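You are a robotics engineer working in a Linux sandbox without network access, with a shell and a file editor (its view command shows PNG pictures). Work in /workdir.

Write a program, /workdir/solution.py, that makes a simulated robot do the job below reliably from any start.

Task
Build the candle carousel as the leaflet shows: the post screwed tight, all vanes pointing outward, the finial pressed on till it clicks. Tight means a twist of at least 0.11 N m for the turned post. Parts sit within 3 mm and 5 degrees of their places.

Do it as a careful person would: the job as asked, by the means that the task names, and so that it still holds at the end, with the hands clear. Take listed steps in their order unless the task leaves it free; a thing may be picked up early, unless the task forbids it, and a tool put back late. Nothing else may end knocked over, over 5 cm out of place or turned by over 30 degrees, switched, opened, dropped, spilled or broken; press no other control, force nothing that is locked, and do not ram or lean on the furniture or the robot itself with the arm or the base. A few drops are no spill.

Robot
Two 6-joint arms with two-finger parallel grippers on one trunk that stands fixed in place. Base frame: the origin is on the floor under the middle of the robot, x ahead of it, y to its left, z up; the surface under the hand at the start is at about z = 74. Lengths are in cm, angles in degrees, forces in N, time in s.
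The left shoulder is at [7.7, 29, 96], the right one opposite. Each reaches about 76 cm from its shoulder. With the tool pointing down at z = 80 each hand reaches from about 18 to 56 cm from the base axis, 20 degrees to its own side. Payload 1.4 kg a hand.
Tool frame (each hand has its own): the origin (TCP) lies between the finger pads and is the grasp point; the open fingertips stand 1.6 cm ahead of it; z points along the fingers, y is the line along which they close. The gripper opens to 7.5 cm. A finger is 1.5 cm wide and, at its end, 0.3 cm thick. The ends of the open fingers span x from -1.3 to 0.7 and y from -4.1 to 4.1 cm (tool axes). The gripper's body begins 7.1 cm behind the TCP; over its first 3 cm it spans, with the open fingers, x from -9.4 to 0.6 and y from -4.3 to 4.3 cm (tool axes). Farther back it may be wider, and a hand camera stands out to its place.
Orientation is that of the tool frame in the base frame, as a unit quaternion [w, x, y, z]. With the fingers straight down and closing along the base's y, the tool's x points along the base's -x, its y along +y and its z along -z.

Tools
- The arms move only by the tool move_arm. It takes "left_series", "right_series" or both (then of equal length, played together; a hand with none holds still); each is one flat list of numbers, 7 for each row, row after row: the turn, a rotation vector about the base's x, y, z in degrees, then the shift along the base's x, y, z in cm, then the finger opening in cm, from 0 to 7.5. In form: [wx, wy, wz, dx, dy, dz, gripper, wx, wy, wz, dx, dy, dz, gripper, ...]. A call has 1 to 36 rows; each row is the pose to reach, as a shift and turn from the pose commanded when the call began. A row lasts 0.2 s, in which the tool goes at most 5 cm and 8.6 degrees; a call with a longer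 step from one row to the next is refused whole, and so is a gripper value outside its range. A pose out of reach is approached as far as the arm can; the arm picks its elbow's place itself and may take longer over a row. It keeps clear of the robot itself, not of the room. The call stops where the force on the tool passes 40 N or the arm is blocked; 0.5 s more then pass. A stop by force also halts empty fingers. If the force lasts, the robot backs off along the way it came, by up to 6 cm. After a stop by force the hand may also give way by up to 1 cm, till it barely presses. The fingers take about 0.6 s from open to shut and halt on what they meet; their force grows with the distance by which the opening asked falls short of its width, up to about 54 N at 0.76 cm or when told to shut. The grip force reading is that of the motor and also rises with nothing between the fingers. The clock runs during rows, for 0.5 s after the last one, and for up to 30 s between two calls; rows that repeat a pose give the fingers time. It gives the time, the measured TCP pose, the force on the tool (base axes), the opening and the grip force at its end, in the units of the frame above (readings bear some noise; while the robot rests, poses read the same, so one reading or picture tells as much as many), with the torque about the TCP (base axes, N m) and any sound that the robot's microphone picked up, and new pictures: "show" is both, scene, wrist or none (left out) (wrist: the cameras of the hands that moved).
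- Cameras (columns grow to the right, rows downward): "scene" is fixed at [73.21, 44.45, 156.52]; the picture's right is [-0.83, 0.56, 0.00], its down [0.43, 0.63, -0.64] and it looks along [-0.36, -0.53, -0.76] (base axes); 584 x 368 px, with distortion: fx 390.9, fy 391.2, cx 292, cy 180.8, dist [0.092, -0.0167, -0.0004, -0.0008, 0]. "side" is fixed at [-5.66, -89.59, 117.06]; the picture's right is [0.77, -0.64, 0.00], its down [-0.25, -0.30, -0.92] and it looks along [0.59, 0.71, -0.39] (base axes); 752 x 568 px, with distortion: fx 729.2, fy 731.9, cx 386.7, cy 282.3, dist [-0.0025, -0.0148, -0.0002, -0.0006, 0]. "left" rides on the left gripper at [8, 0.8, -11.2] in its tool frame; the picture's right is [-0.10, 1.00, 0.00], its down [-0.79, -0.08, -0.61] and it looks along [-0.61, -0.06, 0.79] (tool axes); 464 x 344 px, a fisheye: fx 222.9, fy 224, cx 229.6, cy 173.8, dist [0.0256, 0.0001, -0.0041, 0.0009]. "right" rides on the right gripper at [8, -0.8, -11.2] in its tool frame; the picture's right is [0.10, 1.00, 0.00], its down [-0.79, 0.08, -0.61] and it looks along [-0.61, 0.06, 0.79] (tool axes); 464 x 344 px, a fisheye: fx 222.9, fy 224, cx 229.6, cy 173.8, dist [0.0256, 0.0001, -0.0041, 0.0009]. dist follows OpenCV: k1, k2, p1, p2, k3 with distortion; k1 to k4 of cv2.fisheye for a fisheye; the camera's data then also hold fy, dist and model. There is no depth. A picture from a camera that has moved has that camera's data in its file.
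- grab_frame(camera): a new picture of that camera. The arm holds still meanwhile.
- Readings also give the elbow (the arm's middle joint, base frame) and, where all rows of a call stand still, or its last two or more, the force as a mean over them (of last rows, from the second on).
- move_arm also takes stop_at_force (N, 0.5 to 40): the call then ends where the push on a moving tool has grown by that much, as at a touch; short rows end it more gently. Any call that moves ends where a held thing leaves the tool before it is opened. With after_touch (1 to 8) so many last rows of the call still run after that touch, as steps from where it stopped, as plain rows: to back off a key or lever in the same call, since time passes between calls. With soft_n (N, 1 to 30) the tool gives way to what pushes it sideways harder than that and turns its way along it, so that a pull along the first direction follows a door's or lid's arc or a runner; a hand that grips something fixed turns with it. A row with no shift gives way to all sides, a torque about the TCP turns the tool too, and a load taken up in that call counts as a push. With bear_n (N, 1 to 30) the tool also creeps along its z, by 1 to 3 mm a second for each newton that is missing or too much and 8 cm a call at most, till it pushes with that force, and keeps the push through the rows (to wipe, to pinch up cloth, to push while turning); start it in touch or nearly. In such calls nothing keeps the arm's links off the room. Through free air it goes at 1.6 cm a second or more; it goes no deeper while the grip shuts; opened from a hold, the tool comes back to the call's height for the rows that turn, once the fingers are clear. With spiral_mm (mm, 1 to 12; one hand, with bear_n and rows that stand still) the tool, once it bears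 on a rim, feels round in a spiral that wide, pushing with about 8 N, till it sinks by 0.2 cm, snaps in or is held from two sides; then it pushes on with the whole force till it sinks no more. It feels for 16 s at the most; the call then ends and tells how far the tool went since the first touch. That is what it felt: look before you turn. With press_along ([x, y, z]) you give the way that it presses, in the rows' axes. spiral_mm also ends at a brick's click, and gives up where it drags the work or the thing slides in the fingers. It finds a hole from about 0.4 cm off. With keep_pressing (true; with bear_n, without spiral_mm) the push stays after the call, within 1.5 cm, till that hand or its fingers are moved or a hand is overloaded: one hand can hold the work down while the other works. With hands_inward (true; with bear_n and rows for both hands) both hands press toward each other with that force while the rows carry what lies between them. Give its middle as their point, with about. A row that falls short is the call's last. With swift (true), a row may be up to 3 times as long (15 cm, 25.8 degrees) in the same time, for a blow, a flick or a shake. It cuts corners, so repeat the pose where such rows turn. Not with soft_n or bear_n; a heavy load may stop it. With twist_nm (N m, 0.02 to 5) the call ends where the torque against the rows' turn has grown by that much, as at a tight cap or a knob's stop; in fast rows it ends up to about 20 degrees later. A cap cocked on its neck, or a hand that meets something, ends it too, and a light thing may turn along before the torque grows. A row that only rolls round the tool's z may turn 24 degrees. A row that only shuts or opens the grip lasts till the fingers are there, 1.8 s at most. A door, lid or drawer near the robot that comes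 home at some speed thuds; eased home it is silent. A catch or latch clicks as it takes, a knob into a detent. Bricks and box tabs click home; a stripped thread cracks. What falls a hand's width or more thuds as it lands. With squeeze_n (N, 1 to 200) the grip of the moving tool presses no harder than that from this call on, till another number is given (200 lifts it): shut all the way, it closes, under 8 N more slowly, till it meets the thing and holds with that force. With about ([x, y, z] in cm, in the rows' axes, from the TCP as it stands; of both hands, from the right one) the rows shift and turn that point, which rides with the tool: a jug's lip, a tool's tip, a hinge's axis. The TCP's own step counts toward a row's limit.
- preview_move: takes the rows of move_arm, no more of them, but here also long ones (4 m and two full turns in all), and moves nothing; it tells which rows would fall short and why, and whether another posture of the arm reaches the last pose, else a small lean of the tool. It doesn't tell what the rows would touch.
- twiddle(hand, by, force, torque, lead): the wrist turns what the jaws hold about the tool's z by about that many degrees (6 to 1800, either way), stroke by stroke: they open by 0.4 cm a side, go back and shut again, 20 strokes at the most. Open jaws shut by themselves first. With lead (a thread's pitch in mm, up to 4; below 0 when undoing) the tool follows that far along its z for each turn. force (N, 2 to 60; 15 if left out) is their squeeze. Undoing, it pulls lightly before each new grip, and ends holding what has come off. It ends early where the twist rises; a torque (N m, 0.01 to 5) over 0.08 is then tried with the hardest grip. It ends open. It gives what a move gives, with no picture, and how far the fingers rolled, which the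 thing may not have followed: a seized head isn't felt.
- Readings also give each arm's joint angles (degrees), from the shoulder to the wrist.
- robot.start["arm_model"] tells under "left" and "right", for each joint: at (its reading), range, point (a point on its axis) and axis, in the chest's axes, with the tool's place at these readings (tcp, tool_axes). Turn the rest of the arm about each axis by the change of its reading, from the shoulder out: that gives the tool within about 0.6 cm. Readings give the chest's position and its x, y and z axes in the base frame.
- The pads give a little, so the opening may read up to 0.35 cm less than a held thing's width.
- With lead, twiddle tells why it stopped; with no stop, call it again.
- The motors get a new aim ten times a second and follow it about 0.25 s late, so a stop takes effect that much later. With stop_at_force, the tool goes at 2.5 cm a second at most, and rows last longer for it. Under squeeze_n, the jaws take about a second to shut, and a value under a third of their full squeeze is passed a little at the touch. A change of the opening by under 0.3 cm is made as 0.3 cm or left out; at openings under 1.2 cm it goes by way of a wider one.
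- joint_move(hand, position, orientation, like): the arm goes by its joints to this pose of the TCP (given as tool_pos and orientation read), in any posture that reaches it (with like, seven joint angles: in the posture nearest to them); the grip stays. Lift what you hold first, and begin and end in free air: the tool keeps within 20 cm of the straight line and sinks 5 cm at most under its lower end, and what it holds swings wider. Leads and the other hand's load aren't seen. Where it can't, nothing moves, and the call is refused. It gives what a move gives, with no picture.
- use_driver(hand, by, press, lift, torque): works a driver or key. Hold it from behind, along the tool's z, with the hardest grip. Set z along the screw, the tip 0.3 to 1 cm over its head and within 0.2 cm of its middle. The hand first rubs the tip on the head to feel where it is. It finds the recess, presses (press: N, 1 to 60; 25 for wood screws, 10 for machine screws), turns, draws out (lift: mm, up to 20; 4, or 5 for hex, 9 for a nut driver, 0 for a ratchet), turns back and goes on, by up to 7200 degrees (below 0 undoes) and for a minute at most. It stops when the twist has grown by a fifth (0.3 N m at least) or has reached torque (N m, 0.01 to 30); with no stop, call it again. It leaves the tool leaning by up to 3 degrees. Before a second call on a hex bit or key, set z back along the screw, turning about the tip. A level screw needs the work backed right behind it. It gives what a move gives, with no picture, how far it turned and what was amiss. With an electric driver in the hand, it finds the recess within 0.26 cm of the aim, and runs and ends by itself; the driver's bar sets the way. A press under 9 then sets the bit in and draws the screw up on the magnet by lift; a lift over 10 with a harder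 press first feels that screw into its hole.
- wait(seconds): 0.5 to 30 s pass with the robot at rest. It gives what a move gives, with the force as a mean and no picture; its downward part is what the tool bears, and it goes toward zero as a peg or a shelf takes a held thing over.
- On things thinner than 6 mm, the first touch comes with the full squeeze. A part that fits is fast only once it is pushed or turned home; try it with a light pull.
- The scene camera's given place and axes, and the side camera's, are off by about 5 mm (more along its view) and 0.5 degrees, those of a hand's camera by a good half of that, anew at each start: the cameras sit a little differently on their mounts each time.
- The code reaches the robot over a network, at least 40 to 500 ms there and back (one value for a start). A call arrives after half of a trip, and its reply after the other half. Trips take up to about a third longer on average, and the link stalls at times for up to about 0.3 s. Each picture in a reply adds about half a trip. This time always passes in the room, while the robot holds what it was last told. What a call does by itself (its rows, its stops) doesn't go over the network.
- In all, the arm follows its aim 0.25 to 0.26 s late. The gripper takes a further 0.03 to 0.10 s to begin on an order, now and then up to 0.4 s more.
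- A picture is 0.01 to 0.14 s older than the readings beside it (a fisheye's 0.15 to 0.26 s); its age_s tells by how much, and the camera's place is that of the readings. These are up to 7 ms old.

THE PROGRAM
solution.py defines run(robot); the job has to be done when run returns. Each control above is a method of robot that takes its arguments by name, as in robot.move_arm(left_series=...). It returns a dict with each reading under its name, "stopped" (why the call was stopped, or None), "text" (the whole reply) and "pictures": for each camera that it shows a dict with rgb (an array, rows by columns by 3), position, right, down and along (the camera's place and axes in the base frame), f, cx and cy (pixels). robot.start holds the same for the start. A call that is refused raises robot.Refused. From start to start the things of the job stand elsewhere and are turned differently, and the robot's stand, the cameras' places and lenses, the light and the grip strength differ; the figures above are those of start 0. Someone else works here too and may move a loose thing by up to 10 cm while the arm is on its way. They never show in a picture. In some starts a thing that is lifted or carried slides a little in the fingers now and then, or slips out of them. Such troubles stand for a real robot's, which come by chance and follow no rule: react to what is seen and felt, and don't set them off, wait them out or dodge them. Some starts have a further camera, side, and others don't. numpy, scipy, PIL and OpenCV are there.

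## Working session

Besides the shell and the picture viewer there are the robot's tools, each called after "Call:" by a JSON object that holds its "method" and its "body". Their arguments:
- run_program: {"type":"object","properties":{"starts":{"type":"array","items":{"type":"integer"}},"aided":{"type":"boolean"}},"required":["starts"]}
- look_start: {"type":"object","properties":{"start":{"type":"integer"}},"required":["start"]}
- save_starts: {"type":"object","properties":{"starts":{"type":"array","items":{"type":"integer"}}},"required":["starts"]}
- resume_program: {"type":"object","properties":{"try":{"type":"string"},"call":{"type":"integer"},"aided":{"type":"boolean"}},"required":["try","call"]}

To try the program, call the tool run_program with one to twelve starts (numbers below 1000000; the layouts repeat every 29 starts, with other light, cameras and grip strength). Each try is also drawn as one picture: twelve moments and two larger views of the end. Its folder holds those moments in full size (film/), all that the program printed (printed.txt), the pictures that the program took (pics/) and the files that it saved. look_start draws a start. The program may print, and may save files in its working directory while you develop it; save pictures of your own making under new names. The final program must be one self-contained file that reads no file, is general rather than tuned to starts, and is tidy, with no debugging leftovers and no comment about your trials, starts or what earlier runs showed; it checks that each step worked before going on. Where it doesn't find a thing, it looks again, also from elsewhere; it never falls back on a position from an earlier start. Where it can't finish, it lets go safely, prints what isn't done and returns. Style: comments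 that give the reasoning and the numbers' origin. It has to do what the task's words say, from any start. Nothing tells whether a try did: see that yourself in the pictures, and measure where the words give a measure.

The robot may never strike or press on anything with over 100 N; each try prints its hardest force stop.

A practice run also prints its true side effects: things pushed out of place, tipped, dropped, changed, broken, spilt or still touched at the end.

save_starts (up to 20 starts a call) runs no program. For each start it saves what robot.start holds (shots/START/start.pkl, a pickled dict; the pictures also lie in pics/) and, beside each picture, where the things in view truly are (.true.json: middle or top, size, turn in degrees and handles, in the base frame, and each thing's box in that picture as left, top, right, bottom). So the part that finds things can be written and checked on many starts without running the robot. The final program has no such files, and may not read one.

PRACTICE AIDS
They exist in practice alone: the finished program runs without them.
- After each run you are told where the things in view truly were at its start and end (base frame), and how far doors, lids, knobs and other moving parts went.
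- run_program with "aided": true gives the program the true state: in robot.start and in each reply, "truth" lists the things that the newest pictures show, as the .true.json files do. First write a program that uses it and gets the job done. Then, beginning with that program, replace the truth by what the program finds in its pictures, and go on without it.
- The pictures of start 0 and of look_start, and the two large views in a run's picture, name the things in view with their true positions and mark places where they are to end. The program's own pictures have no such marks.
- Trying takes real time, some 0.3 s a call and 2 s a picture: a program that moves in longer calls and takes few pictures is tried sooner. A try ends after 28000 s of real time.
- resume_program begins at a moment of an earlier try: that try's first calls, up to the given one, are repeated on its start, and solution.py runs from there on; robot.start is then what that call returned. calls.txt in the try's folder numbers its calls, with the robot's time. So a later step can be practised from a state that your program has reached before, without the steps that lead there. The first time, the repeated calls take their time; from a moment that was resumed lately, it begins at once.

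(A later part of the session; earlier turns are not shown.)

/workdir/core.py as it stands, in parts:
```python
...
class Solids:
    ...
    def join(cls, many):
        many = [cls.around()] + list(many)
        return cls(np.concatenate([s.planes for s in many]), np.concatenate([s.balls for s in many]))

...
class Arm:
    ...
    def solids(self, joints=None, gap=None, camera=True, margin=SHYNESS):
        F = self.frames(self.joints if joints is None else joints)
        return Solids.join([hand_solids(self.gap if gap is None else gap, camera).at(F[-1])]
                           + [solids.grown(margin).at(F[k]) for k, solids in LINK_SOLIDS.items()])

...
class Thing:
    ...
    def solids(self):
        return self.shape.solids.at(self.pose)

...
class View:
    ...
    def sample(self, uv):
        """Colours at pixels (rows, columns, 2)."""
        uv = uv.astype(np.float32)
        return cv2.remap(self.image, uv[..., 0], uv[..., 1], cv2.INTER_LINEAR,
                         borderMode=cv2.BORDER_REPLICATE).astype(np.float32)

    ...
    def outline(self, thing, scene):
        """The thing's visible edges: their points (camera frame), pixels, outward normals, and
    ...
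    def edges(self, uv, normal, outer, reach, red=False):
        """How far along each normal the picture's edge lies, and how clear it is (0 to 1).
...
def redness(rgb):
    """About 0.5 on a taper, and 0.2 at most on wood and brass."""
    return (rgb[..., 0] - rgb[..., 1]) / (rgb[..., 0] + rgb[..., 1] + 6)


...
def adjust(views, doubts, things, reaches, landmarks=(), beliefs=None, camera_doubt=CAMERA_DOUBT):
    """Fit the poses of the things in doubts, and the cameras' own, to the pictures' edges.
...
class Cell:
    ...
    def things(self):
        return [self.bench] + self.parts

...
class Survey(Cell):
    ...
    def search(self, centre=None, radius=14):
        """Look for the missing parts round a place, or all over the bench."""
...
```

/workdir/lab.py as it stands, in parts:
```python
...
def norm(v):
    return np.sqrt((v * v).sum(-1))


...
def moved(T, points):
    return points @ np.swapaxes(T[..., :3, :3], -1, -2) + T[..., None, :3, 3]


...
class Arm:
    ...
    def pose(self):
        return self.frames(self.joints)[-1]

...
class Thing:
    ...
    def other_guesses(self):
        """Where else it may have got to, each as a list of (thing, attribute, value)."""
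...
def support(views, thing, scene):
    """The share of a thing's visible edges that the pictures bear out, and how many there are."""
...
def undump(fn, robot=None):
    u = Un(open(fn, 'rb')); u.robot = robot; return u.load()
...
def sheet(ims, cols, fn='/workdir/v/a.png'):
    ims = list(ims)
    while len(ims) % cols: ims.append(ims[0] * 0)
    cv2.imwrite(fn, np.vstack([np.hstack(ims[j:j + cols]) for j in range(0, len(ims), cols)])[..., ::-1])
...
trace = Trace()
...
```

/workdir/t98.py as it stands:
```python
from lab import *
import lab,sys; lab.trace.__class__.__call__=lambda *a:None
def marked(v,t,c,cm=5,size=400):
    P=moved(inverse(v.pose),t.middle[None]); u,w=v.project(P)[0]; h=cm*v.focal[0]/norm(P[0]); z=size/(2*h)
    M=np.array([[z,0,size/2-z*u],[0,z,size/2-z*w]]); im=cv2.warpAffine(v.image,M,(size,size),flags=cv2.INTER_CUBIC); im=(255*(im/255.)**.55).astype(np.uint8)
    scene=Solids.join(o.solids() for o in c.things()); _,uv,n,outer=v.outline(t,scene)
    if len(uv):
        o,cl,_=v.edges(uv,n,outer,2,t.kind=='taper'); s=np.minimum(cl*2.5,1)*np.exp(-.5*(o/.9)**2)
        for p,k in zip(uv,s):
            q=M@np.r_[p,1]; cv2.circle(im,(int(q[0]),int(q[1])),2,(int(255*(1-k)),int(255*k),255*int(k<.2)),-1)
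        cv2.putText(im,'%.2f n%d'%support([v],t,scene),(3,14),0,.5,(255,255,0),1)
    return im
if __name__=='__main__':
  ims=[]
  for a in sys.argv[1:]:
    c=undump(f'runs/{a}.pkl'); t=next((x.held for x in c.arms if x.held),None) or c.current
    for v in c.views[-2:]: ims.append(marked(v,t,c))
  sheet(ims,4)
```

```bash
cd /workdir && cat src/55_search.py; cat /tmp/r1.txt /tmp/r2.txt
```

```text
# ---------------------------------------------------------------------------------------------
# Finding loose parts: carve away all that shows mat, then try the shapes in what is left.
# ---------------------------------------------------------------------------------------------

def attitudes(kind, usual):
    """The usual ways for a part to rest, or all ways to lean; so dense that an end is under 1 cm off."""
    if kind == "base" or usual:
        stands = np.eye(4)[None][:kind in ("base", "hub", "socket", "finial")]
        return np.concatenate([stands] + ([turn(Z, np.arange(0, 360, 5)) @ LIES[kind]] if kind in LIES else []))
    if kind == "vane":
        yaw, pitch, roll = grid(np.arange(0, 360, 10), np.arange(-38, 33, 10), np.arange(-82, 270, 20))
        return turn(Z, yaw) @ turn(Y, pitch) @ turn(X, roll)
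    if kind == "post":
        yaw, tilt = grid(np.arange(0, 360, 5), np.arange(70, 111, 5))
    else:
        yaw, tilt = grid(np.arange(0, 360, 15), np.arange(10, 171, 10))
    return turn(Z, yaw) @ turn(Y, tilt)


class Carving:
    """The layer over the bench in small cubes, each with how far at least it is from any thing."""
    STEP = 0.4

    def __init__(self, views, bench, low, high):
        self.views, self.bench = views, bench
        self.low = np.array([low[0], low[1], TABLE - 0.6])
        axes = [np.arange(a, b, self.STEP) for a, b in zip(self.low, (high[0], high[1], TABLE + 7.5))]
        self.size = np.array([len(a) for a in axes])
        # One picture may err, as at a glint, so the second largest distance counts.
        largest, self.far = np.zeros((2, self.size.prod()), np.float32)
        looks = np.zeros(len(largest), int)
        for view in views:
            distances = view.open_mat()
            undecided = np.flatnonzero(self.far < 0.9)
            for k in np.array_split(undecided, 1 + len(undecided) // 100000):
                P = moved(inverse(view.pose), self.points(k))
                uv = view.project(P)
                seen = view.framed(P, uv)
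                k, (u, v) = k[seen], np.rint(uv[seen]).astype(int).T
                far = np.maximum(distances[v, u] - 1.5, 0) * norm(P[seen]) / view.focal[0]
                self.far[k] = np.maximum(self.far[k], np.minimum(largest[k], far))
                largest[k] = np.maximum(largest[k], far)
                looks[k] += 1
        self.far = np.maximum(self.far, largest / 2)
        self.far.reshape(self.size)[axes[0] > bench.pose[0, 3] + 1.5, :, 0] = 9     # under the bench top
        self.solid = np.exp(-(self.far / 0.3) ** 2)
        self.known = np.zeros(len(self.far), bool)
        # Seeds are cubes that stand against the mat in some picture, and that no known thing explains.
        self.seeds = np.flatnonzero((self.far < 0.1) & (looks >= 2))
        over = moved(inverse(bench.pose), self.points(self.seeds))
        self.seeds = self.seeds[(over[:, 0] > -1) & (np.abs(over[:, 1]) < BENCH_HALF_WIDTH - 1) & (over[:, 2] > 0.3)
                                & (bench.furniture().clearance(spheres(self.points(self.seeds))[:, None]) > 0.6)]
        self.odd = []
        for view in views:
            ground = self.ground(self.seeds, view)
            x, y, _ = moved(inverse(bench.pose), ground).T
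            odd = (x > 0.5) & (x < BENCH_DEPTH - 8) & (np.abs(y) < BENCH_HALF_WIDTH - 1.5)
            odd[odd] = view.colours(ground[odd])[1]
            self.odd.append(odd)
        self.explain(Solids.join([bench.solids(), bench.furniture().grown(0.8)]))

    def points(self, index):
        return self.low + self.STEP * np.stack(np.unravel_index(index, self.size), -1)

    def index(self, points):
        cell = np.rint((points - self.low) / self.STEP).astype(int)
        return np.ravel_multi_index(np.moveaxis(cell, -1, 0), self.size, mode="clip")

    def ground(self, index, view):
        """Where a view's rays through these cubes meet the bench top."""
        points, eye = self.points(index), view.pose[:3, 3]
        return eye + (points - eye) * ((eye[2] - TABLE - 0.05) / np.maximum(eye[2] - points[:, 2], 0.1))[:, None]

    def explain(self, solids):
        """Take note of something that is known to be there."""
        self.known[self.seeds[solids.clearance(spheres(self.points(self.seeds))[:, None]) < -0.1]] = True
        for view, odd in zip(self.views, self.odd):
            odd[odd] = ~solids.grown(0.35).hide(self.ground(self.seeds[odd], view), view.pose[:3, 3])

    def unexplained(self):
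        return self.points(self.seeds[np.sum(self.odd, 0) >= 2])

    def guesses(self, kind, count, usual):
        """The likeliest poses of such a part: its skin in what is left, its halo in what is gone."""
        shape, poses, seeds = SHAPES[kind], attitudes(kind, usual), self.unexplained()
        if not len(poses) or not len(seeds):
            return []
        poses[:, :3, 3] = -poses[:, :3, :3] @ shape.middle
        marks, halo = moved(poses, shape.marks), moved(poses, shape.halo)
        fits, odd, found = np.where(self.known, 0, self.solid), np.zeros(self.size), []
        odd.flat[self.seeds] = np.minimum(np.sum(self.odd, 0) / 4, 1)
        explains = fits * (0.4 + 0.6 * ndimage.maximum_filter(odd, 3).ravel())
        for at in range(0, len(poses), 25):
            lift = seeds[:, 2] - TABLE + marks[at:at + 25, :, 2].min(1)[:, None]
            sunk = 1.1 if kind == "post" and not usual else 0.35      # its foot may hang over the bench's edge
            i, j = np.nonzero((lift > -sunk) & (lift < (0.35 if usual else 2.4)))
            i += at
            for mark in range(8):
                keep = self.far[self.index(seeds[j] + marks[i, mark])] < 0.7
                i, j = i[keep], j[keep]
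            i, j = (a[::1 + len(i) // 3000] for a in (i, j))
            score = (explains[self.index(seeds[j, None] + marks[i])].mean(1)
                     - 0.6 * fits[self.index(seeds[j, None] + halo[i])].mean(1))
            found.append(np.c_[score, i, j][np.argsort(-score)[:1500]])
        found = np.vstack(found)
        i, j = found[np.argsort(-found[:, 0])[:40000], 1:].astype(int).T
        poses = shift(*seeds[j].T) @ poses[i]
        ends = moved(poses, shape.marks[:6] if kind == "vane" else np.outer([0, 2], shape.middle))
        out = []
        while len(poses) and len(out) < count:
            out.append(poses[0])
            other = norm(ends - ends[0]).max(1) > 1.6
            poses, ends = poses[other], ends[other]
        return out

    def allows(self, thing):
        marks = moved(thing.pose, thing.shape.marks)
        inside = ((marks > self.low) & (marks < self.low + self.STEP * self.size)).all(1)
        return inside.any() and np.mean(self.far[self.index(marks[inside])] < 0.6) > 0.85


def tells_of(ray):
    """What a look along a ray tells of a point's place, as an information matrix; 1 from 20 cm."""
    return (np.eye(3) - unit(ray)[..., None] * unit(ray)[..., None, :]) / (norm(ray)[..., None, None] / 20) ** 2


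def telling_views(views, thing, scene, count):
    """Those views that see the thing largest and from the most different sides."""
    points, tells = moved(thing.pose, thing.shape.marks[:12]), []
    for view in views:
        eye = view.pose[:3, 3]
        share = (view.colours(points)[1] & ~scene.hide(points, eye)).mean()
        tells.append(share * tells_of(thing.middle - eye))
    tells, known, chosen = np.array(tells), 0.04 * np.eye(3), []
    for _ in range(count):
        k = np.argmax(np.linalg.det(known + tells))
        if tells[k].any():
            chosen.append(views[k])
        known, tells[k] = known + tells[k], 0
    return chosen


def turn_to_holes(views, thing):
    """Turn a base or hub about its axis till its holes lie on the darkest spots."""
    holes = BASE_HOLES if thing.kind == "base" else HUB_HOLES
    yaws = np.arange(0, 360 / len(holes), 2.0)
    points = (thing.pose @ turn(Z, yaws)[:, None] @ holes)[..., :3, 3]
    dark = np.zeros(len(yaws))
    for view in views:
        rgb, seen = view.colours(points.reshape(-1, 3))
        if seen.any():
            light = rgb[:, 0] / max(np.median(rgb[seen, 0]), 1)
            dark += (seen * np.clip(1 - light, 0, 0.6)).reshape(len(yaws), -1).sum(1)
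    thing.pose = thing.pose @ turn(Z, yaws[np.argmax(ndimage.uniform_filter1d(dark, 3, mode="wrap"))])


def settle(views, thing, others):
    """Fit a guess to the pictures. Returns the share of its edges that they bear out."""
    scene = Solids.join(t.solids() for t in others)
    views = telling_views(views, thing, scene, 6)
    if len(views) < 2:
        return 0.0
    things = others + [thing]
    upright = thing.tilt < 1 and thing.pose[2, 3] < TABLE + 0.36
    adjust(views, {thing: 2 * (STANDING if upright else LYING)}, things, [8, 6, 4, 3], camera_doubt=None)
    if upright or thing.kind in ("base", "hub") and thing.tilt < 4 and abs(thing.pose[2, 3] - TABLE) < 0.3:
        thing.pose = frame(thing.pose[:3, 0], UP, np.r_[thing.pose[:2, 3], TABLE])
        if thing.kind in ("base", "hub"):
            turn_to_holes(views, thing)
        adjust(views, {thing: STANDING}, things, [4, 3, 2], camera_doubt=None)
    share, count = support(views, thing, Solids.join([scene, thing.solids()]))
    if thing.kind == "vane":    # the blade looks alike both ways round; the peg's place must not show mat
        peg = [view.colours(moved(thing.pose, box((0,), (0,), (-0.5, -1.0)))) for view in views]
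        share -= 0.4 * np.mean([is_mat(rgb) & seen for rgb, seen in peg])
    return share * min(1, count / 60)


def overlaps(thing, others):
    """Whether a guess lies for a good part inside something known."""
    gaps = Solids.join(t.solids() for t in others).clearance(spheres(moved(thing.pose, thing.shape.marks))[:, None])
    return np.mean(gaps < 0.2) > 0.45 or np.mean(gaps < 0.6) > 0.65


def can_rest(thing, bench, others, seats):
    """Whether a part could be where it was fitted: in a rack's seat, or on something and in nothing."""
    if any(norm(thing.pose[:3, 3] - seat[:3, 3]) < 0.7 for seat in seats):
        return True
    points = moved(thing.pose, thing.shape.marks)
    gap = Solids.join(t.solids() for t in [bench] + others).clearance(spheres(points))
    return -0.5 < min(gap, bench.height_of(thing)) < 0.7 and bench.furniture().clearance(spheres(points)) > -0.5


def find_parts(views, bench, known, low, high, least):
    """The parts that are not among the known ones, as far as these views show them between two corners
    and bear out the least share of their edges. Also returns places where something more may be."""
    carving, found, doubtful = Carving(views, bench, low, high), [], []
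    for thing in known:
        carving.explain(thing.solids())
    seats = {"taper": bench.pose @ TAPER_RACK_SEATS, "vane": bench.pose @ VANE_RACK_HOLES @ DROOP,
             "socket": bench.pose @ SOCKET_RACK_HOLES @ shift(z=-DISH)}
    # A blade turned over, or a taper or post turned end over end, looks much the same.
    twins = {"vane": BLADE @ turn(X, 180) @ inverse(BLADE), "taper": shift(z=6.3) @ turn(X, 180),
             "post": shift(z=POST_TIP) @ turn(X, 180)}

    def missing(kind):
        return COUNTS[kind] - sum(t.kind == kind for t in known + found)

    def take(thing):
        found.append(thing)
        carving.explain(thing.solids())

    for usual in (True, False):
        for kind in filter(missing, COUNTS):
            for pose in list(seats.get(kind, ())) * usual + carving.guesses(kind, 3 * missing(kind) + 5, usual):
                tries = [Thing(kind, pose)]
                if not missing(kind) or overlaps(tries[0], known + found) or not carving.allows(tries[0]):
                    continue
                shares = [settle(views, tries[0], [bench] + known + found)]
                while kind in twins and len(tries) < 3 and shares[-1] == max(shares) > 0.25 and shares[-1] < 0.8:
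                    tries.append(Thing(kind, tries[-1].pose @ twins[kind]))
                    shares.append(settle(views, tries[-1], [bench] + known + found))
                best = tries[np.argmax(shares)]
                if not overlaps(best, known + found) and can_rest(best, bench, known + found, seats.get(kind, ())):
                    take(best) if max(shares) > 0.66 else doubtful.append((max(shares), best))
    hints = []
    for share, thing in sorted(doubtful, key=lambda pair: -pair[0]):
        if missing(thing.kind) and not overlaps(thing, known + found):
            take(thing) if share > least else hints.append(thing)
    return found, [t.middle for t in hints if missing(t.kind) and not overlaps(t, known + found)]
040_start66 946 done
040_start69 1088 done
040_start70 926 done
040_start71 933 done
```

```bash
cd /workdir && sleep 240; cat /tmp/r1.txt /tmp/r2.txt; ls m/040_start68 | grep taper | sort -n | tr '\n' ' '; cat > t100.py <<'EOF'
from t98 import *
c,doubts,reaches,guesses=undump('m/040_start68/479_measure_taper.pkl'); t=list(doubts)[0]
adjust(c.views,doubts,c.things(),reaches); sc=Solids.join(o.solids() for o in c.things())
for v in c.views:
    _,uv,n,outer=v.outline(t,sc); col=v.sample(uv[:,None]+n[:,None]*np.array([-2,0,2])[:,None]); o,cl,_=v.edges(uv,n,outer,2,True)
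    for k in range(0,len(uv),3): print(np.round(uv[k]),col[k].astype(int).tolist(),redness(col[k]),round(o[k],1),round(cl[k],2))
    print()
ims=[marked(v,t,c) for v in c.views]
for fn in ('597_pick','473_measure','619_measure'):
    c,doubts,reaches,guesses=undump(f'm/040_start68/{fn}_taper.pkl'); t=list(doubts)[0]
    adjust(c.views,doubts,c.things(),reaches); ims+=[marked(v,t,c) for v in c.views]
sheet(ims,4)
EOF
OMP_NUM_THREADS=1 python3 t100.py
```

```text
040_start66 946 done
040_start69 1088 done
040_start70 926 done
040_start71 933 done
040_start72 1319 done
040_start75 1030 done
111_pick_taper.pkl 113_put_down_taper.pkl 462_pick_taper.pkl 468_pick_taper.pkl 473_measure_taper.pkl 479_measure_taper.pkl 484_measure_taper.pkl 489_measure_taper.pkl 494_measure_taper.pkl 497_measure_taper.pkl 589_pick_taper.pkl 597_pick_taper.pkl 602_measure_taper.pkl 616_measure_taper.pkl 619_measure_taper.pkl 624_measure_taper.pkl 629_measure_taper.pkl 634_measure_taper.pkl 637_measure_taper.pkl 648_put_down_taper.pkl 654_put_down_taper.pkl 658_pick_taper.pkl 664_pick_taper.pkl 669_measure_taper.pkl 675_measure_taper.pkl 679_measure_taper.pkl 684_measure_taper.pkl 689_measure_taper.pkl 692_measure_taper.pkl 695_measure_taper.pkl 710_measure_taper.pkl 721_put_down_taper.pkl 729_pick_taper.pkl 736_pick_taper.pkl 740_measure_taper.pkl 746_measure_taper.pkl 751_measure_taper.pkl 756_measure_taper.pkl 761_measure_taper.pkl 764_measure_taper.pkl 767_measure_taper.pkl 773_measure_taper.pkl 776_measure_taper.pkl 781_measure_taper.pkl 784_measure_taper.pkl 787_measure_taper.pkl 797_pick_taper.pkl 825_pick_taper.pkl 828_put_down_taper.pkl 843_pick_taper.pkl 847_measure_taper.pkl 853_measure_taper.pkl 856_measure_taper.pkl 866_pick_taper.pkl [237. 102.] [[32, 10, 7], [34, 14, 9], [39, 19, 8]]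 [0.46 0.37 0.31] -1.7 0.48
[227.  98.] [[34, 9, 6], [27, 9, 1], [33, 19, 4]] [0.51 0.43 0.24] -0.5 0.5
[218. 103.] [[56, 19, 10], [50, 20, 5], [58, 34, 10]] [0.46 0.39 0.24] 2.5 0.74
[232. 200.] [[5, 1, 1], [16, 8, 6], [22, 13, 7]] [0.33 0.27 0.22] -0.0 0.04
[235. 200.] [[5, 2, 2], [14, 9, 5], [16, 8, 4]] [0.23 0.17 0.27] -1.5 0.0
[237. 108.] [[30, 8, 5], [66, 45, 31], [116, 89, 63]] [0.5  0.18 0.13] -0.7 0.8
[218. 113.] [[61, 23, 12], [116, 81, 57], [154, 121, 87]] [0.42 0.17 0.12] -1.0 0.89
[238. 119.] [[34, 10, 9], [37, 15, 10], [40, 23, 12]] [0.48 0.38 0.25] -2.4 0.5
[218. 125.] [[58, 17, 10], [65, 31, 18], [54, 30, 15]] [0.51 0.33 0.27] -1.4 0.54
[239. 131.] [[36, 11, 10], [43, 22, 18], [38, 21, 15]] [0.47 0.3  0.26] -1.0 0.5
[219. 137.] [[37, 15, 8], [64, 42, 34], [80, 59, 48]] [0.38 0.2  0.14] -1.1 0.8
[240. 144.] [[31, 8, 7], [31, 15, 12], [23, 11, 8]] [0.51 0.31 0.3 ] -1.1 0.5
[222. 184.] [[4, 2, 1], [14, 12, 10], [26, 24, 22]] [0.17 0.06 0.04] -1.5 0.0
[238. 197.] [[2, 0, 0], [11, 5, 3], [14, 6, 2]] [0.25 0.27 0.31] -2.0 0.0

[94. 74.] [[95, 24, 17], [81, 35, 27], [74, 64, 59]] [0.57 0.38 0.07] 0.7 0.5
[88. 69.] [[90, 25, 19], [57, 15, 8], [50, 23, 5]] [0.54 0.54 0.34] 2.3 0.88
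[80. 67.] [[75, 35, 27], [39, 22, 12], [32, 19, 5]] [0.34 0.25 0.23] -1.1 0.67
[91. 79.] [[106, 24, 19], [92, 34, 33], [74, 67, 77]] [0.6  0.44 0.05] 0.8 0.83
[75. 76.] [[89, 34, 26], [52, 25, 23], [68, 70, 80]] [ 0.43  0.33 -0.01] 1.0 0.85
[86. 90.] [[112, 25, 19], [99, 37, 36], [79, 71, 82]] [0.61 0.44 0.05] 0.8 0.84
[70. 87.] [[80, 32, 26], [62, 36, 37], [86, 92, 105]] [ 0.41  0.25 -0.03] 1.0 0.89
[ 82. 100.] [[100, 22, 17], [91, 38, 40], [87, 85, 101]] [0.61 0.39 0.01] 0.7 0.88
[65. 97.] [[77, 30, 24], [67, 34, 33], [89, 85, 89]] [0.42 0.31 0.02] 0.8 0.85
[ 62. 105.] [[56, 28, 23], [32, 13, 9], [14, 8, 6]] [0.31 0.37 0.21] 1.1 0.37
[ 57. 116.] [[35, 29, 24], [25, 19, 16], [11, 7, 5]] [0.09 0.12 0.17] -2.0 0.0
```

View /workdir/v/a.png

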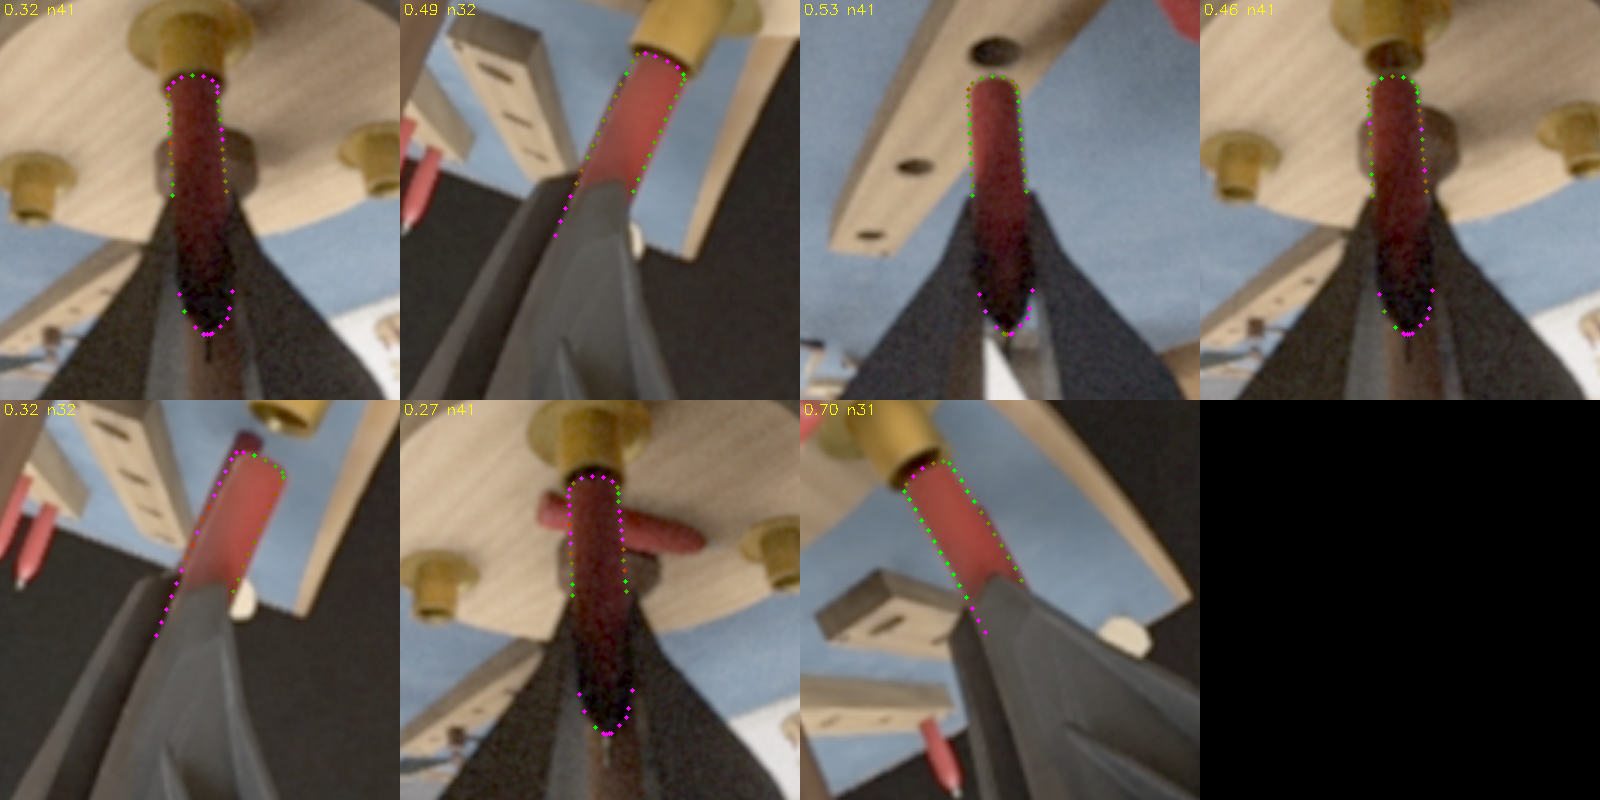

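```bash
cd /workdir && cat /tmp/r1.txt; pgrep -f replay.py; grep -h -A1 "guessed" runs/03[689]_start*/trace.txt runs/040_start{58,59,60,61,62,66,69,70,71,72,75}/trace.txt -H | python3 -c "
import sys,re
L=[l for l in sys.stdin.read().split('\n') if l!='--']
for a,b in zip(L,L[1:]):
    m=re.search(r'runs/(\w+)/.*\[(\d+) .*guessed (\w+) ([\d.]+) (\d+) (\d+)',a)
    if m and int(m[6])>int(m[5])+5:
        k=re.search(m[3]+r' ([\d.]+) \[([^\]]*)\]',b)
        if k:
            d=sum(float(x)**2 for x in k[2].split())**.5
            if d>.3: print(m[1][:3],m[1][9:],m[2],m[3],m[4],'->',k[1],'worth',m[5],m[6],'d %.1f'%d,'two' if 'base' in b else 'one')
" | sort -k4,4 -s | awk '{printf "%s | ", $0; if (NR%2==0) print ""}' | head -70
```

```text
16389
036 11 400 base 0.1 -> 0.85 worth 47 92 d 1.4 two | 036 13 94 base 0.49 -> 0.92 worth 29 55 d 1.0 two | 
039 34 679 base 0.34 -> 0.75 worth 80 123 d 1.3 two | 039 44 72 base 0.48 -> 0.93 worth 29 56 d 0.5 two | 
040 61 446 base 0.36 -> 0.84 worth 56 89 d 0.4 two | 036 9 1011 finial 0.12 -> 0.49 worth 5 21 d 1.3 one | 
036 9 1013 finial 0.23 -> 0.47 worth 9 18 d 1.3 one | 038 22 999 finial 0.22 -> 0.77 worth 9 31 d 0.6 one | 
038 24 922 finial 0.3 -> 0.7 worth 13 29 d 0.7 one | 038 24 963 finial 0.25 -> 0.6 worth 10 25 d 0.4 one | 
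039 34 1081 finial 0.55 -> 0.83 worth 23 34 d 0.9 one | 039 36 948 finial 0.27 -> 0.83 worth 12 37 d 0.6 one | 
039 53 1039 finial 0.26 -> 0.71 worth 11 30 d 0.7 one | 039 53 1065 finial 0.53 -> 0.89 worth 22 36 d 0.6 one | 
039 53 1102 finial 0.4 -> 0.61 worth 369 385 d 0.5 two | 040 59 888 finial 0.5 -> 0.78 worth 22 33 d 0.6 one | 
040 59 911 finial 0.51 -> 0.8 worth 22 35 d 0.6 one | 040 59 935 finial 0.45 -> 0.77 worth 20 33 d 0.7 one | 
040 59 1011 finial 0.46 -> 0.71 worth 19 31 d 0.7 one | 040 59 1034 finial 0.41 -> 0.76 worth 17 33 d 0.6 one | 
040 59 1057 finial 0.43 -> 0.78 worth 18 34 d 0.8 one | 040 59 1083 finial 0.41 -> 0.76 worth 17 32 d 0.7 one | 
039 56 631 hub 0.16 -> 0.32 worth 103 111 d 1.1 two | 039 56 642 hub 0.21 -> 0.35 worth 12 21 d 1.6 one | 
036 10 115 post 0.49 -> 0.61 worth 29 36 d 0.7 one | 036 13 115 post 0.32 -> 0.49 worth 19 29 d 0.5 one | 
038 27 100 post 0.54 -> 0.66 worth 32 39 d 0.4 one | 038 28 196 post 0.34 -> 0.45 worth 20 27 d 0.4 one | 
039 34 163 post 0.5 -> 0.62 worth 30 37 d 0.3 one | 039 35 114 post 0.39 -> 0.51 worth 23 31 d 1.1 one | 
039 45 113 post 0.55 -> 0.68 worth 33 41 d 0.3 one | 039 45 150 post 0.54 -> 0.73 worth 33 44 d 0.3 one | 
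039 57 153 post 0.53 -> 0.65 worth 32 39 d 0.4 one | 040 59 76 post 0.48 -> 0.58 worth 29 35 d 0.6 one | 
040 59 78 post 0.49 -> 0.58 worth 29 35 d 0.4 one | 040 60 113 post 0.32 -> 0.53 worth 19 32 d 0.5 one | 
040 75 94 post 0.48 -> 0.63 worth 29 38 d 0.3 one | 040 75 153 post 0.5 -> 0.63 worth 30 38 d 0.7 one | 
036 10 373 socket 0.54 -> 0.67 worth 33 40 d 0.4 one | 036 14 357 socket 0.17 -> 0.62 worth 10 37 d 1.0 one | 
036 3 317 socket 0.25 -> 0.48 worth 67 80 d 0.7 two | 036 3 383 socket 0.49 -> 0.65 worth 72 89 d 0.8 two | 
036 3 397 socket 0.42 -> 0.51 worth 81 87 d 0.5 two | 036 3 402 socket 0.37 -> 0.5 worth 45 54 d 1.0 two | 
036 3 405 socket 0.52 -> 0.62 worth 72 82 d 0.9 two | 036 3 420 socket 0.43 -> 0.63 worth 79 91 d 0.7 two | 
036 3 424 socket 0.55 -> 0.62 worth 82 91 d 0.9 two | 036 3 431 socket 0.49 -> 0.6 worth 82 88 d 0.6 two | 
036 3 436 socket 0.48 -> 0.63 worth 79 88 d 0.4 two | 036 3 462 socket 0.46 -> 0.55 worth 75 81 d 0.7 two | 
038 21 445 socket 0.52 -> 0.63 worth 77 83 d 0.3 two | 038 27 383 socket 0.37 -> 0.54 worth 22 32 d 0.5 one | 
038 27 633 socket 0.36 -> 0.5 worth 22 30 d 1.0 one | 038 28 463 socket 0.14 -> 0.24 worth 61 67 d 0.9 two | 
040 59 310 socket 0.54 -> 0.63 worth 86 92 d 0.4 two | 040 60 336 socket 0.32 -> 0.64 worth 72 91 d 0.8 two | 
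036 10 548 taper 0.52 -> 0.81 worth 24 41 d 1.5 one | 036 10 557 taper 0.41 -> 0.53 worth 117 123 d 0.9 two | 
036 10 562 taper 0.4 -> 0.54 worth 111 119 d 0.6 two | 036 10 572 taper 0.34 -> 0.54 worth 103 110 d 0.6 two | 
036 11 534 taper 0.51 -> 0.71 worth 115 129 d 0.6 two | 036 6 391 taper 0.49 -> 0.83 worth 19 40 d 1.7 one | 
036 6 396 taper 0.48 -> 0.58 worth 130 136 d 2.0 two | 036 6 530 taper 0.51 -> 0.64 worth 121 127 d 0.8 two | 
036 6 538 taper 0.41 -> 0.64 worth 118 134 d 1.4 two | 036 7 717 taper 0.55 -> 0.7 worth 24 36 d 2.8 one | 
038 22 412 taper 0.49 -> 0.76 worth 20 36 d 2.3 one | 038 22 423 taper 0.44 -> 0.68 worth 124 138 d 2.2 two | 
039 34 601 taper 0.42 -> 0.78 worth 19 40 d 2.0 one | 039 34 606 taper 0.38 -> 0.55 worth 115 125 d 1.9 two | 
039 34 617 taper 0.39 -> 0.64 worth 113 126 d 0.9 two | 039 34 622 taper 0.38 -> 0.46 worth 113 119 d 0.5 two | 
039 34 646 taper 0.33 -> 0.75 worth 14 38 d 1.7 one | 039 34 654 taper 0.46 -> 0.67 worth 124 137 d 0.9 two | 
039 35 419 taper 0.44 -> 0.52 worth 117 125 d 0.5 two | 039 35 502 taper 0.49 -> 0.51 worth 120 126 d 0.4 two | 
039 36 511 taper 0.52 -> 0.76 worth 129 144 d 1.0 two | 039 56 511 taper 0.37 -> 0.55 worth 112 124 d 0.9 two | 
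040 72 613 taper 0.52 -> 0.67 worth 120 126 d 1.6 two | 040 75 561 taper 0.5 -> 0.74 worth 21 36 d 1.3 one | 
040 75 572 taper 0.52 -> 0.63 worth 125 132 d 1.4 two | 040 75 577 taper 0.46 -> 0.69 worth 121 135 d 1.0 two | 
040 75 582 taper 0.44 -> 0.61 worth 121 130 d 0.9 two | 036 10 971 vane 0.4 -> 0.56 worth 277 329 d 0.5 two | 
036 11 935 vane 0.47 -> 0.73 worth 28 44 d 1.0 one | 036 11 1256 vane 0.19 -> 0.46 worth 11 28 d 1.6 one | 
036 14 987 vane 0.35 -> 0.73 worth 317 328 d 0.3 two | 036 3 849 vane 0.5 -> 0.72 worth 281 291 d 0.6 two | 
036 6 855 vane 0.12 -> 0.17 worth 81 201 d 1.2 two | 038 12 775 vane 0.2 -> 0.65 worth 12 38 d 0.6 one | 
038 16 954 vane 0.01 -> 0.17 worth 0 10 d 2.9 one | 038 19 832 vane 0.13 -> 0.42 worth 8 25 d 0.4 one | 
038 19 870 vane 0.53 -> 0.66 worth 32 39 d 0.4 one | 038 24 779 vane 0.5 -> 0.76 worth 30 46 d 0.7 one | 
038 24 839 vane 0.54 -> 0.5 worth 21 27 d 1.5 one | 038 25 644 vane 0.44 -> 0.58 worth 14 21 d 0.3 one | 
039 34 958 vane 0.39 -> 0.62 worth 23 37 d 0.4 one | 039 36 879 vane 0.51 -> 0.72 worth 31 43 d 1.0 one | 
039 38 607 vane 0.35 -> 0.57 worth 11 20 d 0.4 one | 039 39 982 vane 0.43 -> 0.61 worth 26 37 d 0.3 one | 
039 41 648 vane 0.23 -> 0.72 worth 14 43 d 0.9 one | 039 41 714 vane 0.27 -> 0.82 worth 16 49 d 0.5 one | 
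039 45 788 vane 0.44 -> 0.85 worth 26 51 d 0.5 one | 039 45 878 vane 0.53 -> 0.88 worth 32 53 d 1.0 one | 
039 53 737 vane 0.29 -> 0.43 worth 17 26 d 1.0 one | 039 53 804 vane 0.45 -> 0.77 worth 27 46 d 0.5 one | 
039 56 976 vane 0.46 -> 0.59 worth 28 35 d 1.6 one | 040 59 644 vane 0.34 -> 0.58 worth 11 21 d 0.3 one | 
040 61 898 vane 0.54 -> 0.85 worth 33 51 d 0.3 one | 040 66 777 vane 0.38 -> 0.66 worth 23 40 d 2.3 one | 
040 69 792 vane 0.4 -> 0.5 worth 24 30 d 0.4 one | 040 69 876 vane 0.42 -> 0.73 worth 25 44 d 1.1 one | 
040 69 1042 vane 0.48 -> 0.59 worth 335 343 d 0.5 two | 040 70 659 vane 0.26 -> 0.71 worth 16 43 d 1.0 one | 
040 70 789 vane 0.43 -> 0.9 worth 193 237 d 0.4 two | 040 70 902 vane 0.03 -> 0.21 worth 2 13 d 2.2 one | 
040 72 794 vane 0.55 -> 0.5 worth 22 30 d 2.5 one | 040 72 808 vane 0.49 -> 0.54 worth 26 32 d 0.8 one | 
```

```bash
cd /workdir && cat /tmp/r1.txt; ls m; cat > t101.py <<'EOF'
# plain fit against the best far guess, for held parts in dumps.  t101.py kind RUN:lo:hi ...
from lab import *
import lab,sys,glob; lab.trace.__class__.__call__=lambda *a:None
def case(fn):
    c,doubts,reaches,guesses=undump(fn); t=list(doubts)[0]
    if t.in_hand is None: return None
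    vs=c.views; marks=[o for o in c.things() if o not in doubts and o.in_hand is None and min(norm(o.middle-v.pose[:3,3]) for v in vs)<30+o.shape.size]
    before=[(v,'slip',v.slip) for v in vs]+[(o,n,getattr(o,n)) for o in c.parts for n in('pose','seat','in_hand','anchor')]
    def fit(ch,d,r):
        for e in before+ch: setattr(*e)
        adjust(vs,d,c.things(),r,marks); sc=Solids.join(o.solids() for o in c.things()); sh={o:support(vs,o,sc) for o in d}
        return sum(s*min(n,60) for s,n in sh.values()),sh[t][0],sh[t][1],t.in_hand
    gs=t.other_guesses(); plain=fit([],doubts,reaches); pts=t.shape.marks[:6]
    res=[fit(g,{**doubts,t:t.doubt},(9,6,3,2)) for g in (gs if plain[1]<float(os.environ.get('LIM',.6)) else [])]
    far=[r for r in res if norm(moved(r[3],pts)-moved(plain[3],pts)).max()>.45]
    b=max(far,key=lambda r:r[0],default=(0,0,0))
    return plain[1],plain[2],b[1],b[0]-plain[0],len(vs)
kind=sys.argv[1]
for a in sys.argv[2:]:
    run,lo,hi=(a+':0:9999').split(':')[:3]; out=[]
    for fn in sorted(glob.glob(f'm/040_start{run}/*_{kind}.pkl'),key=lambda f:int(os.path.basename(f).split('_')[0])):
        n=int(os.path.basename(fn).split('_')[0])
        if int(lo)<=n<=int(hi) and (r:=case(fn)): out.append(f"{n}{'o' if r[4]==1 else ''}:{r[0]*100:.0f}"+(f"({r[2]*100:.0f} {r[3]:+.0f})" if r[2] else ''))
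    print(run,' '.join(out),flush=True)
EOF
export OMP_NUM_THREADS=1; time python3 t101.py taper 68:460:479 68:590:597 68:610:619 68:660:664 75 72 66
```

```text
040_start66
040_start68
040_start69
040_start70
040_start71
040_start72
040_start75
68 468o:61 473:42(43 +4) 479:41(53 +7)
68 597o:53(79 +22)
68 616:51(55 +2) 619:42(61 +11)
68 664o:52(78 +14)
75 483o:89 487:78 493:77 498:75 501:73 504:75 524o:88 528:84 534:80 539:81 542:87 545:86 561o:50(74 +15) 566:55(58 +2) 572:52(63 +7) 577:47(70 +14) 582:43(63 +10) 587:67 590:63 609o:55(75 +14) 613:66 619:62 622:58(53 -3) 625:57(47 -5)
72 450o:86 455:77 461:84 464:83 467:84 473:80 476:83 479:83 482:77 487:78 492:82 496:84 499:83 518o:72 524:74 530:65 533:63 550o:58(73 +15) 555:80 561:74 566:70 571:76 574:65 594o:63 600:59(50 -5) 606:59(64 +5) 610:58(63 +3) 613:52(64 +6)
66 402o:83 407:88 413:86 417:81 420:82 436o:81 441:83 447:85 452:83 455:78 458:84 464:87 469:79 472:82 489o:91 495:84 499:79 504:77 507:76 524o:91 528:64 532:70 537:70 542:68 545:75
real	1m28.534s
user	1m26.841s
sys	0m0.114s
```

```bash
cd /workdir && pgrep -fa replay.py; ls; wc -l src/*.py; cat build.sh; cat ed.py
```

```text
__pycache__
ba.py
ba0.pkl
ba1.pkl
ba2.pkl
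build.sh
core.py
ctx.py
dev
ed.py
gaps.py
k0.py
kin.py
lab.py
m
mdl.py
mont.py
mot.py
near.py
pics
plan_view.py
plot.py
replay.py
runs
sh.py
shapefit.py
shots
shp.py
solution.py
src
start0
t1.py
t10.py
t100.py
t101.py
t11.py
t12.py
t13.py
t14.py
t2.py
t20.py
t21.py
t22.py
t23.py
t24.py
t25.py
t26.py
t27.py
t28.py
t3.py
t4.py
t40.py
t41.py
t42.py
t43.py
t44.py
t45.py
t5.py
t50.py
t51.py
t52.py
t53.py
t54.py
t55.py
t56.py
t57.py
t58.py
t59.py
t6.py
t60.py
t61.py
t62.py
t63.py
t64.py
t65.py
t66.py
t67.py
t68.py
t69.py
t7.py
t70.py
t71.py
t72.py
t8.py
t80.py
t9.py
t90.py
t91.py
t92.py
t93.py
t94.py
t95.py
t96.py
t97.py
t98.py
t99.py
tlog.py
truth.py
tt.py
v
vis0.py
watchpt.py
   201 src/10_geometry.py
   128 src/20_kinematics.py
   132 src/30_arm.py
   212 src/40_shapes.py
   280 src/50_vision.py
   231 src/55_search.py
   297 src/60_cell.py
   177 src/70_survey.py
   135 src/75_grasps.py
   375 src/80_hands.py
   135 src/85_fit.py
   120 src/87_turn.py
   321 src/90_job.py
  2744 total
#!/bin/bash
# usage: build.sh [devfile]  -> core.py (all of src), solution.py (core + devfile)
cd /workdir; cat src/*.py > core.py; cp core.py solution.py
if [ -n "$1" ]; then cat dev/common.py >> solution.py; cat dev/$1.py >> solution.py; fi
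python3 -c "import ast;ast.parse(open('solution.py').read())"
cat core.py dev/common.py > lab.py
def sub(fn,a,b,n=1):
    fn='src/'+fn+'.py' if '/' not in fn and not fn.endswith('.py') else fn
    s=open(fn).read(); assert s.count(a)>=1,(fn,a); open(fn,'w').write(s.replace(a,b,n))
def cut(fn,a,b,new):
    """replace from the start of a up to (not including) b"""
    fn='src/'+fn+'.py' if '/' not in fn and not fn.endswith('.py') else fn
    s=open(fn).read(); i=s.index(a); j=len(s) if b is None else s.index(b,i); open(fn,'w').write(s[:i]+new+s[j:])
```

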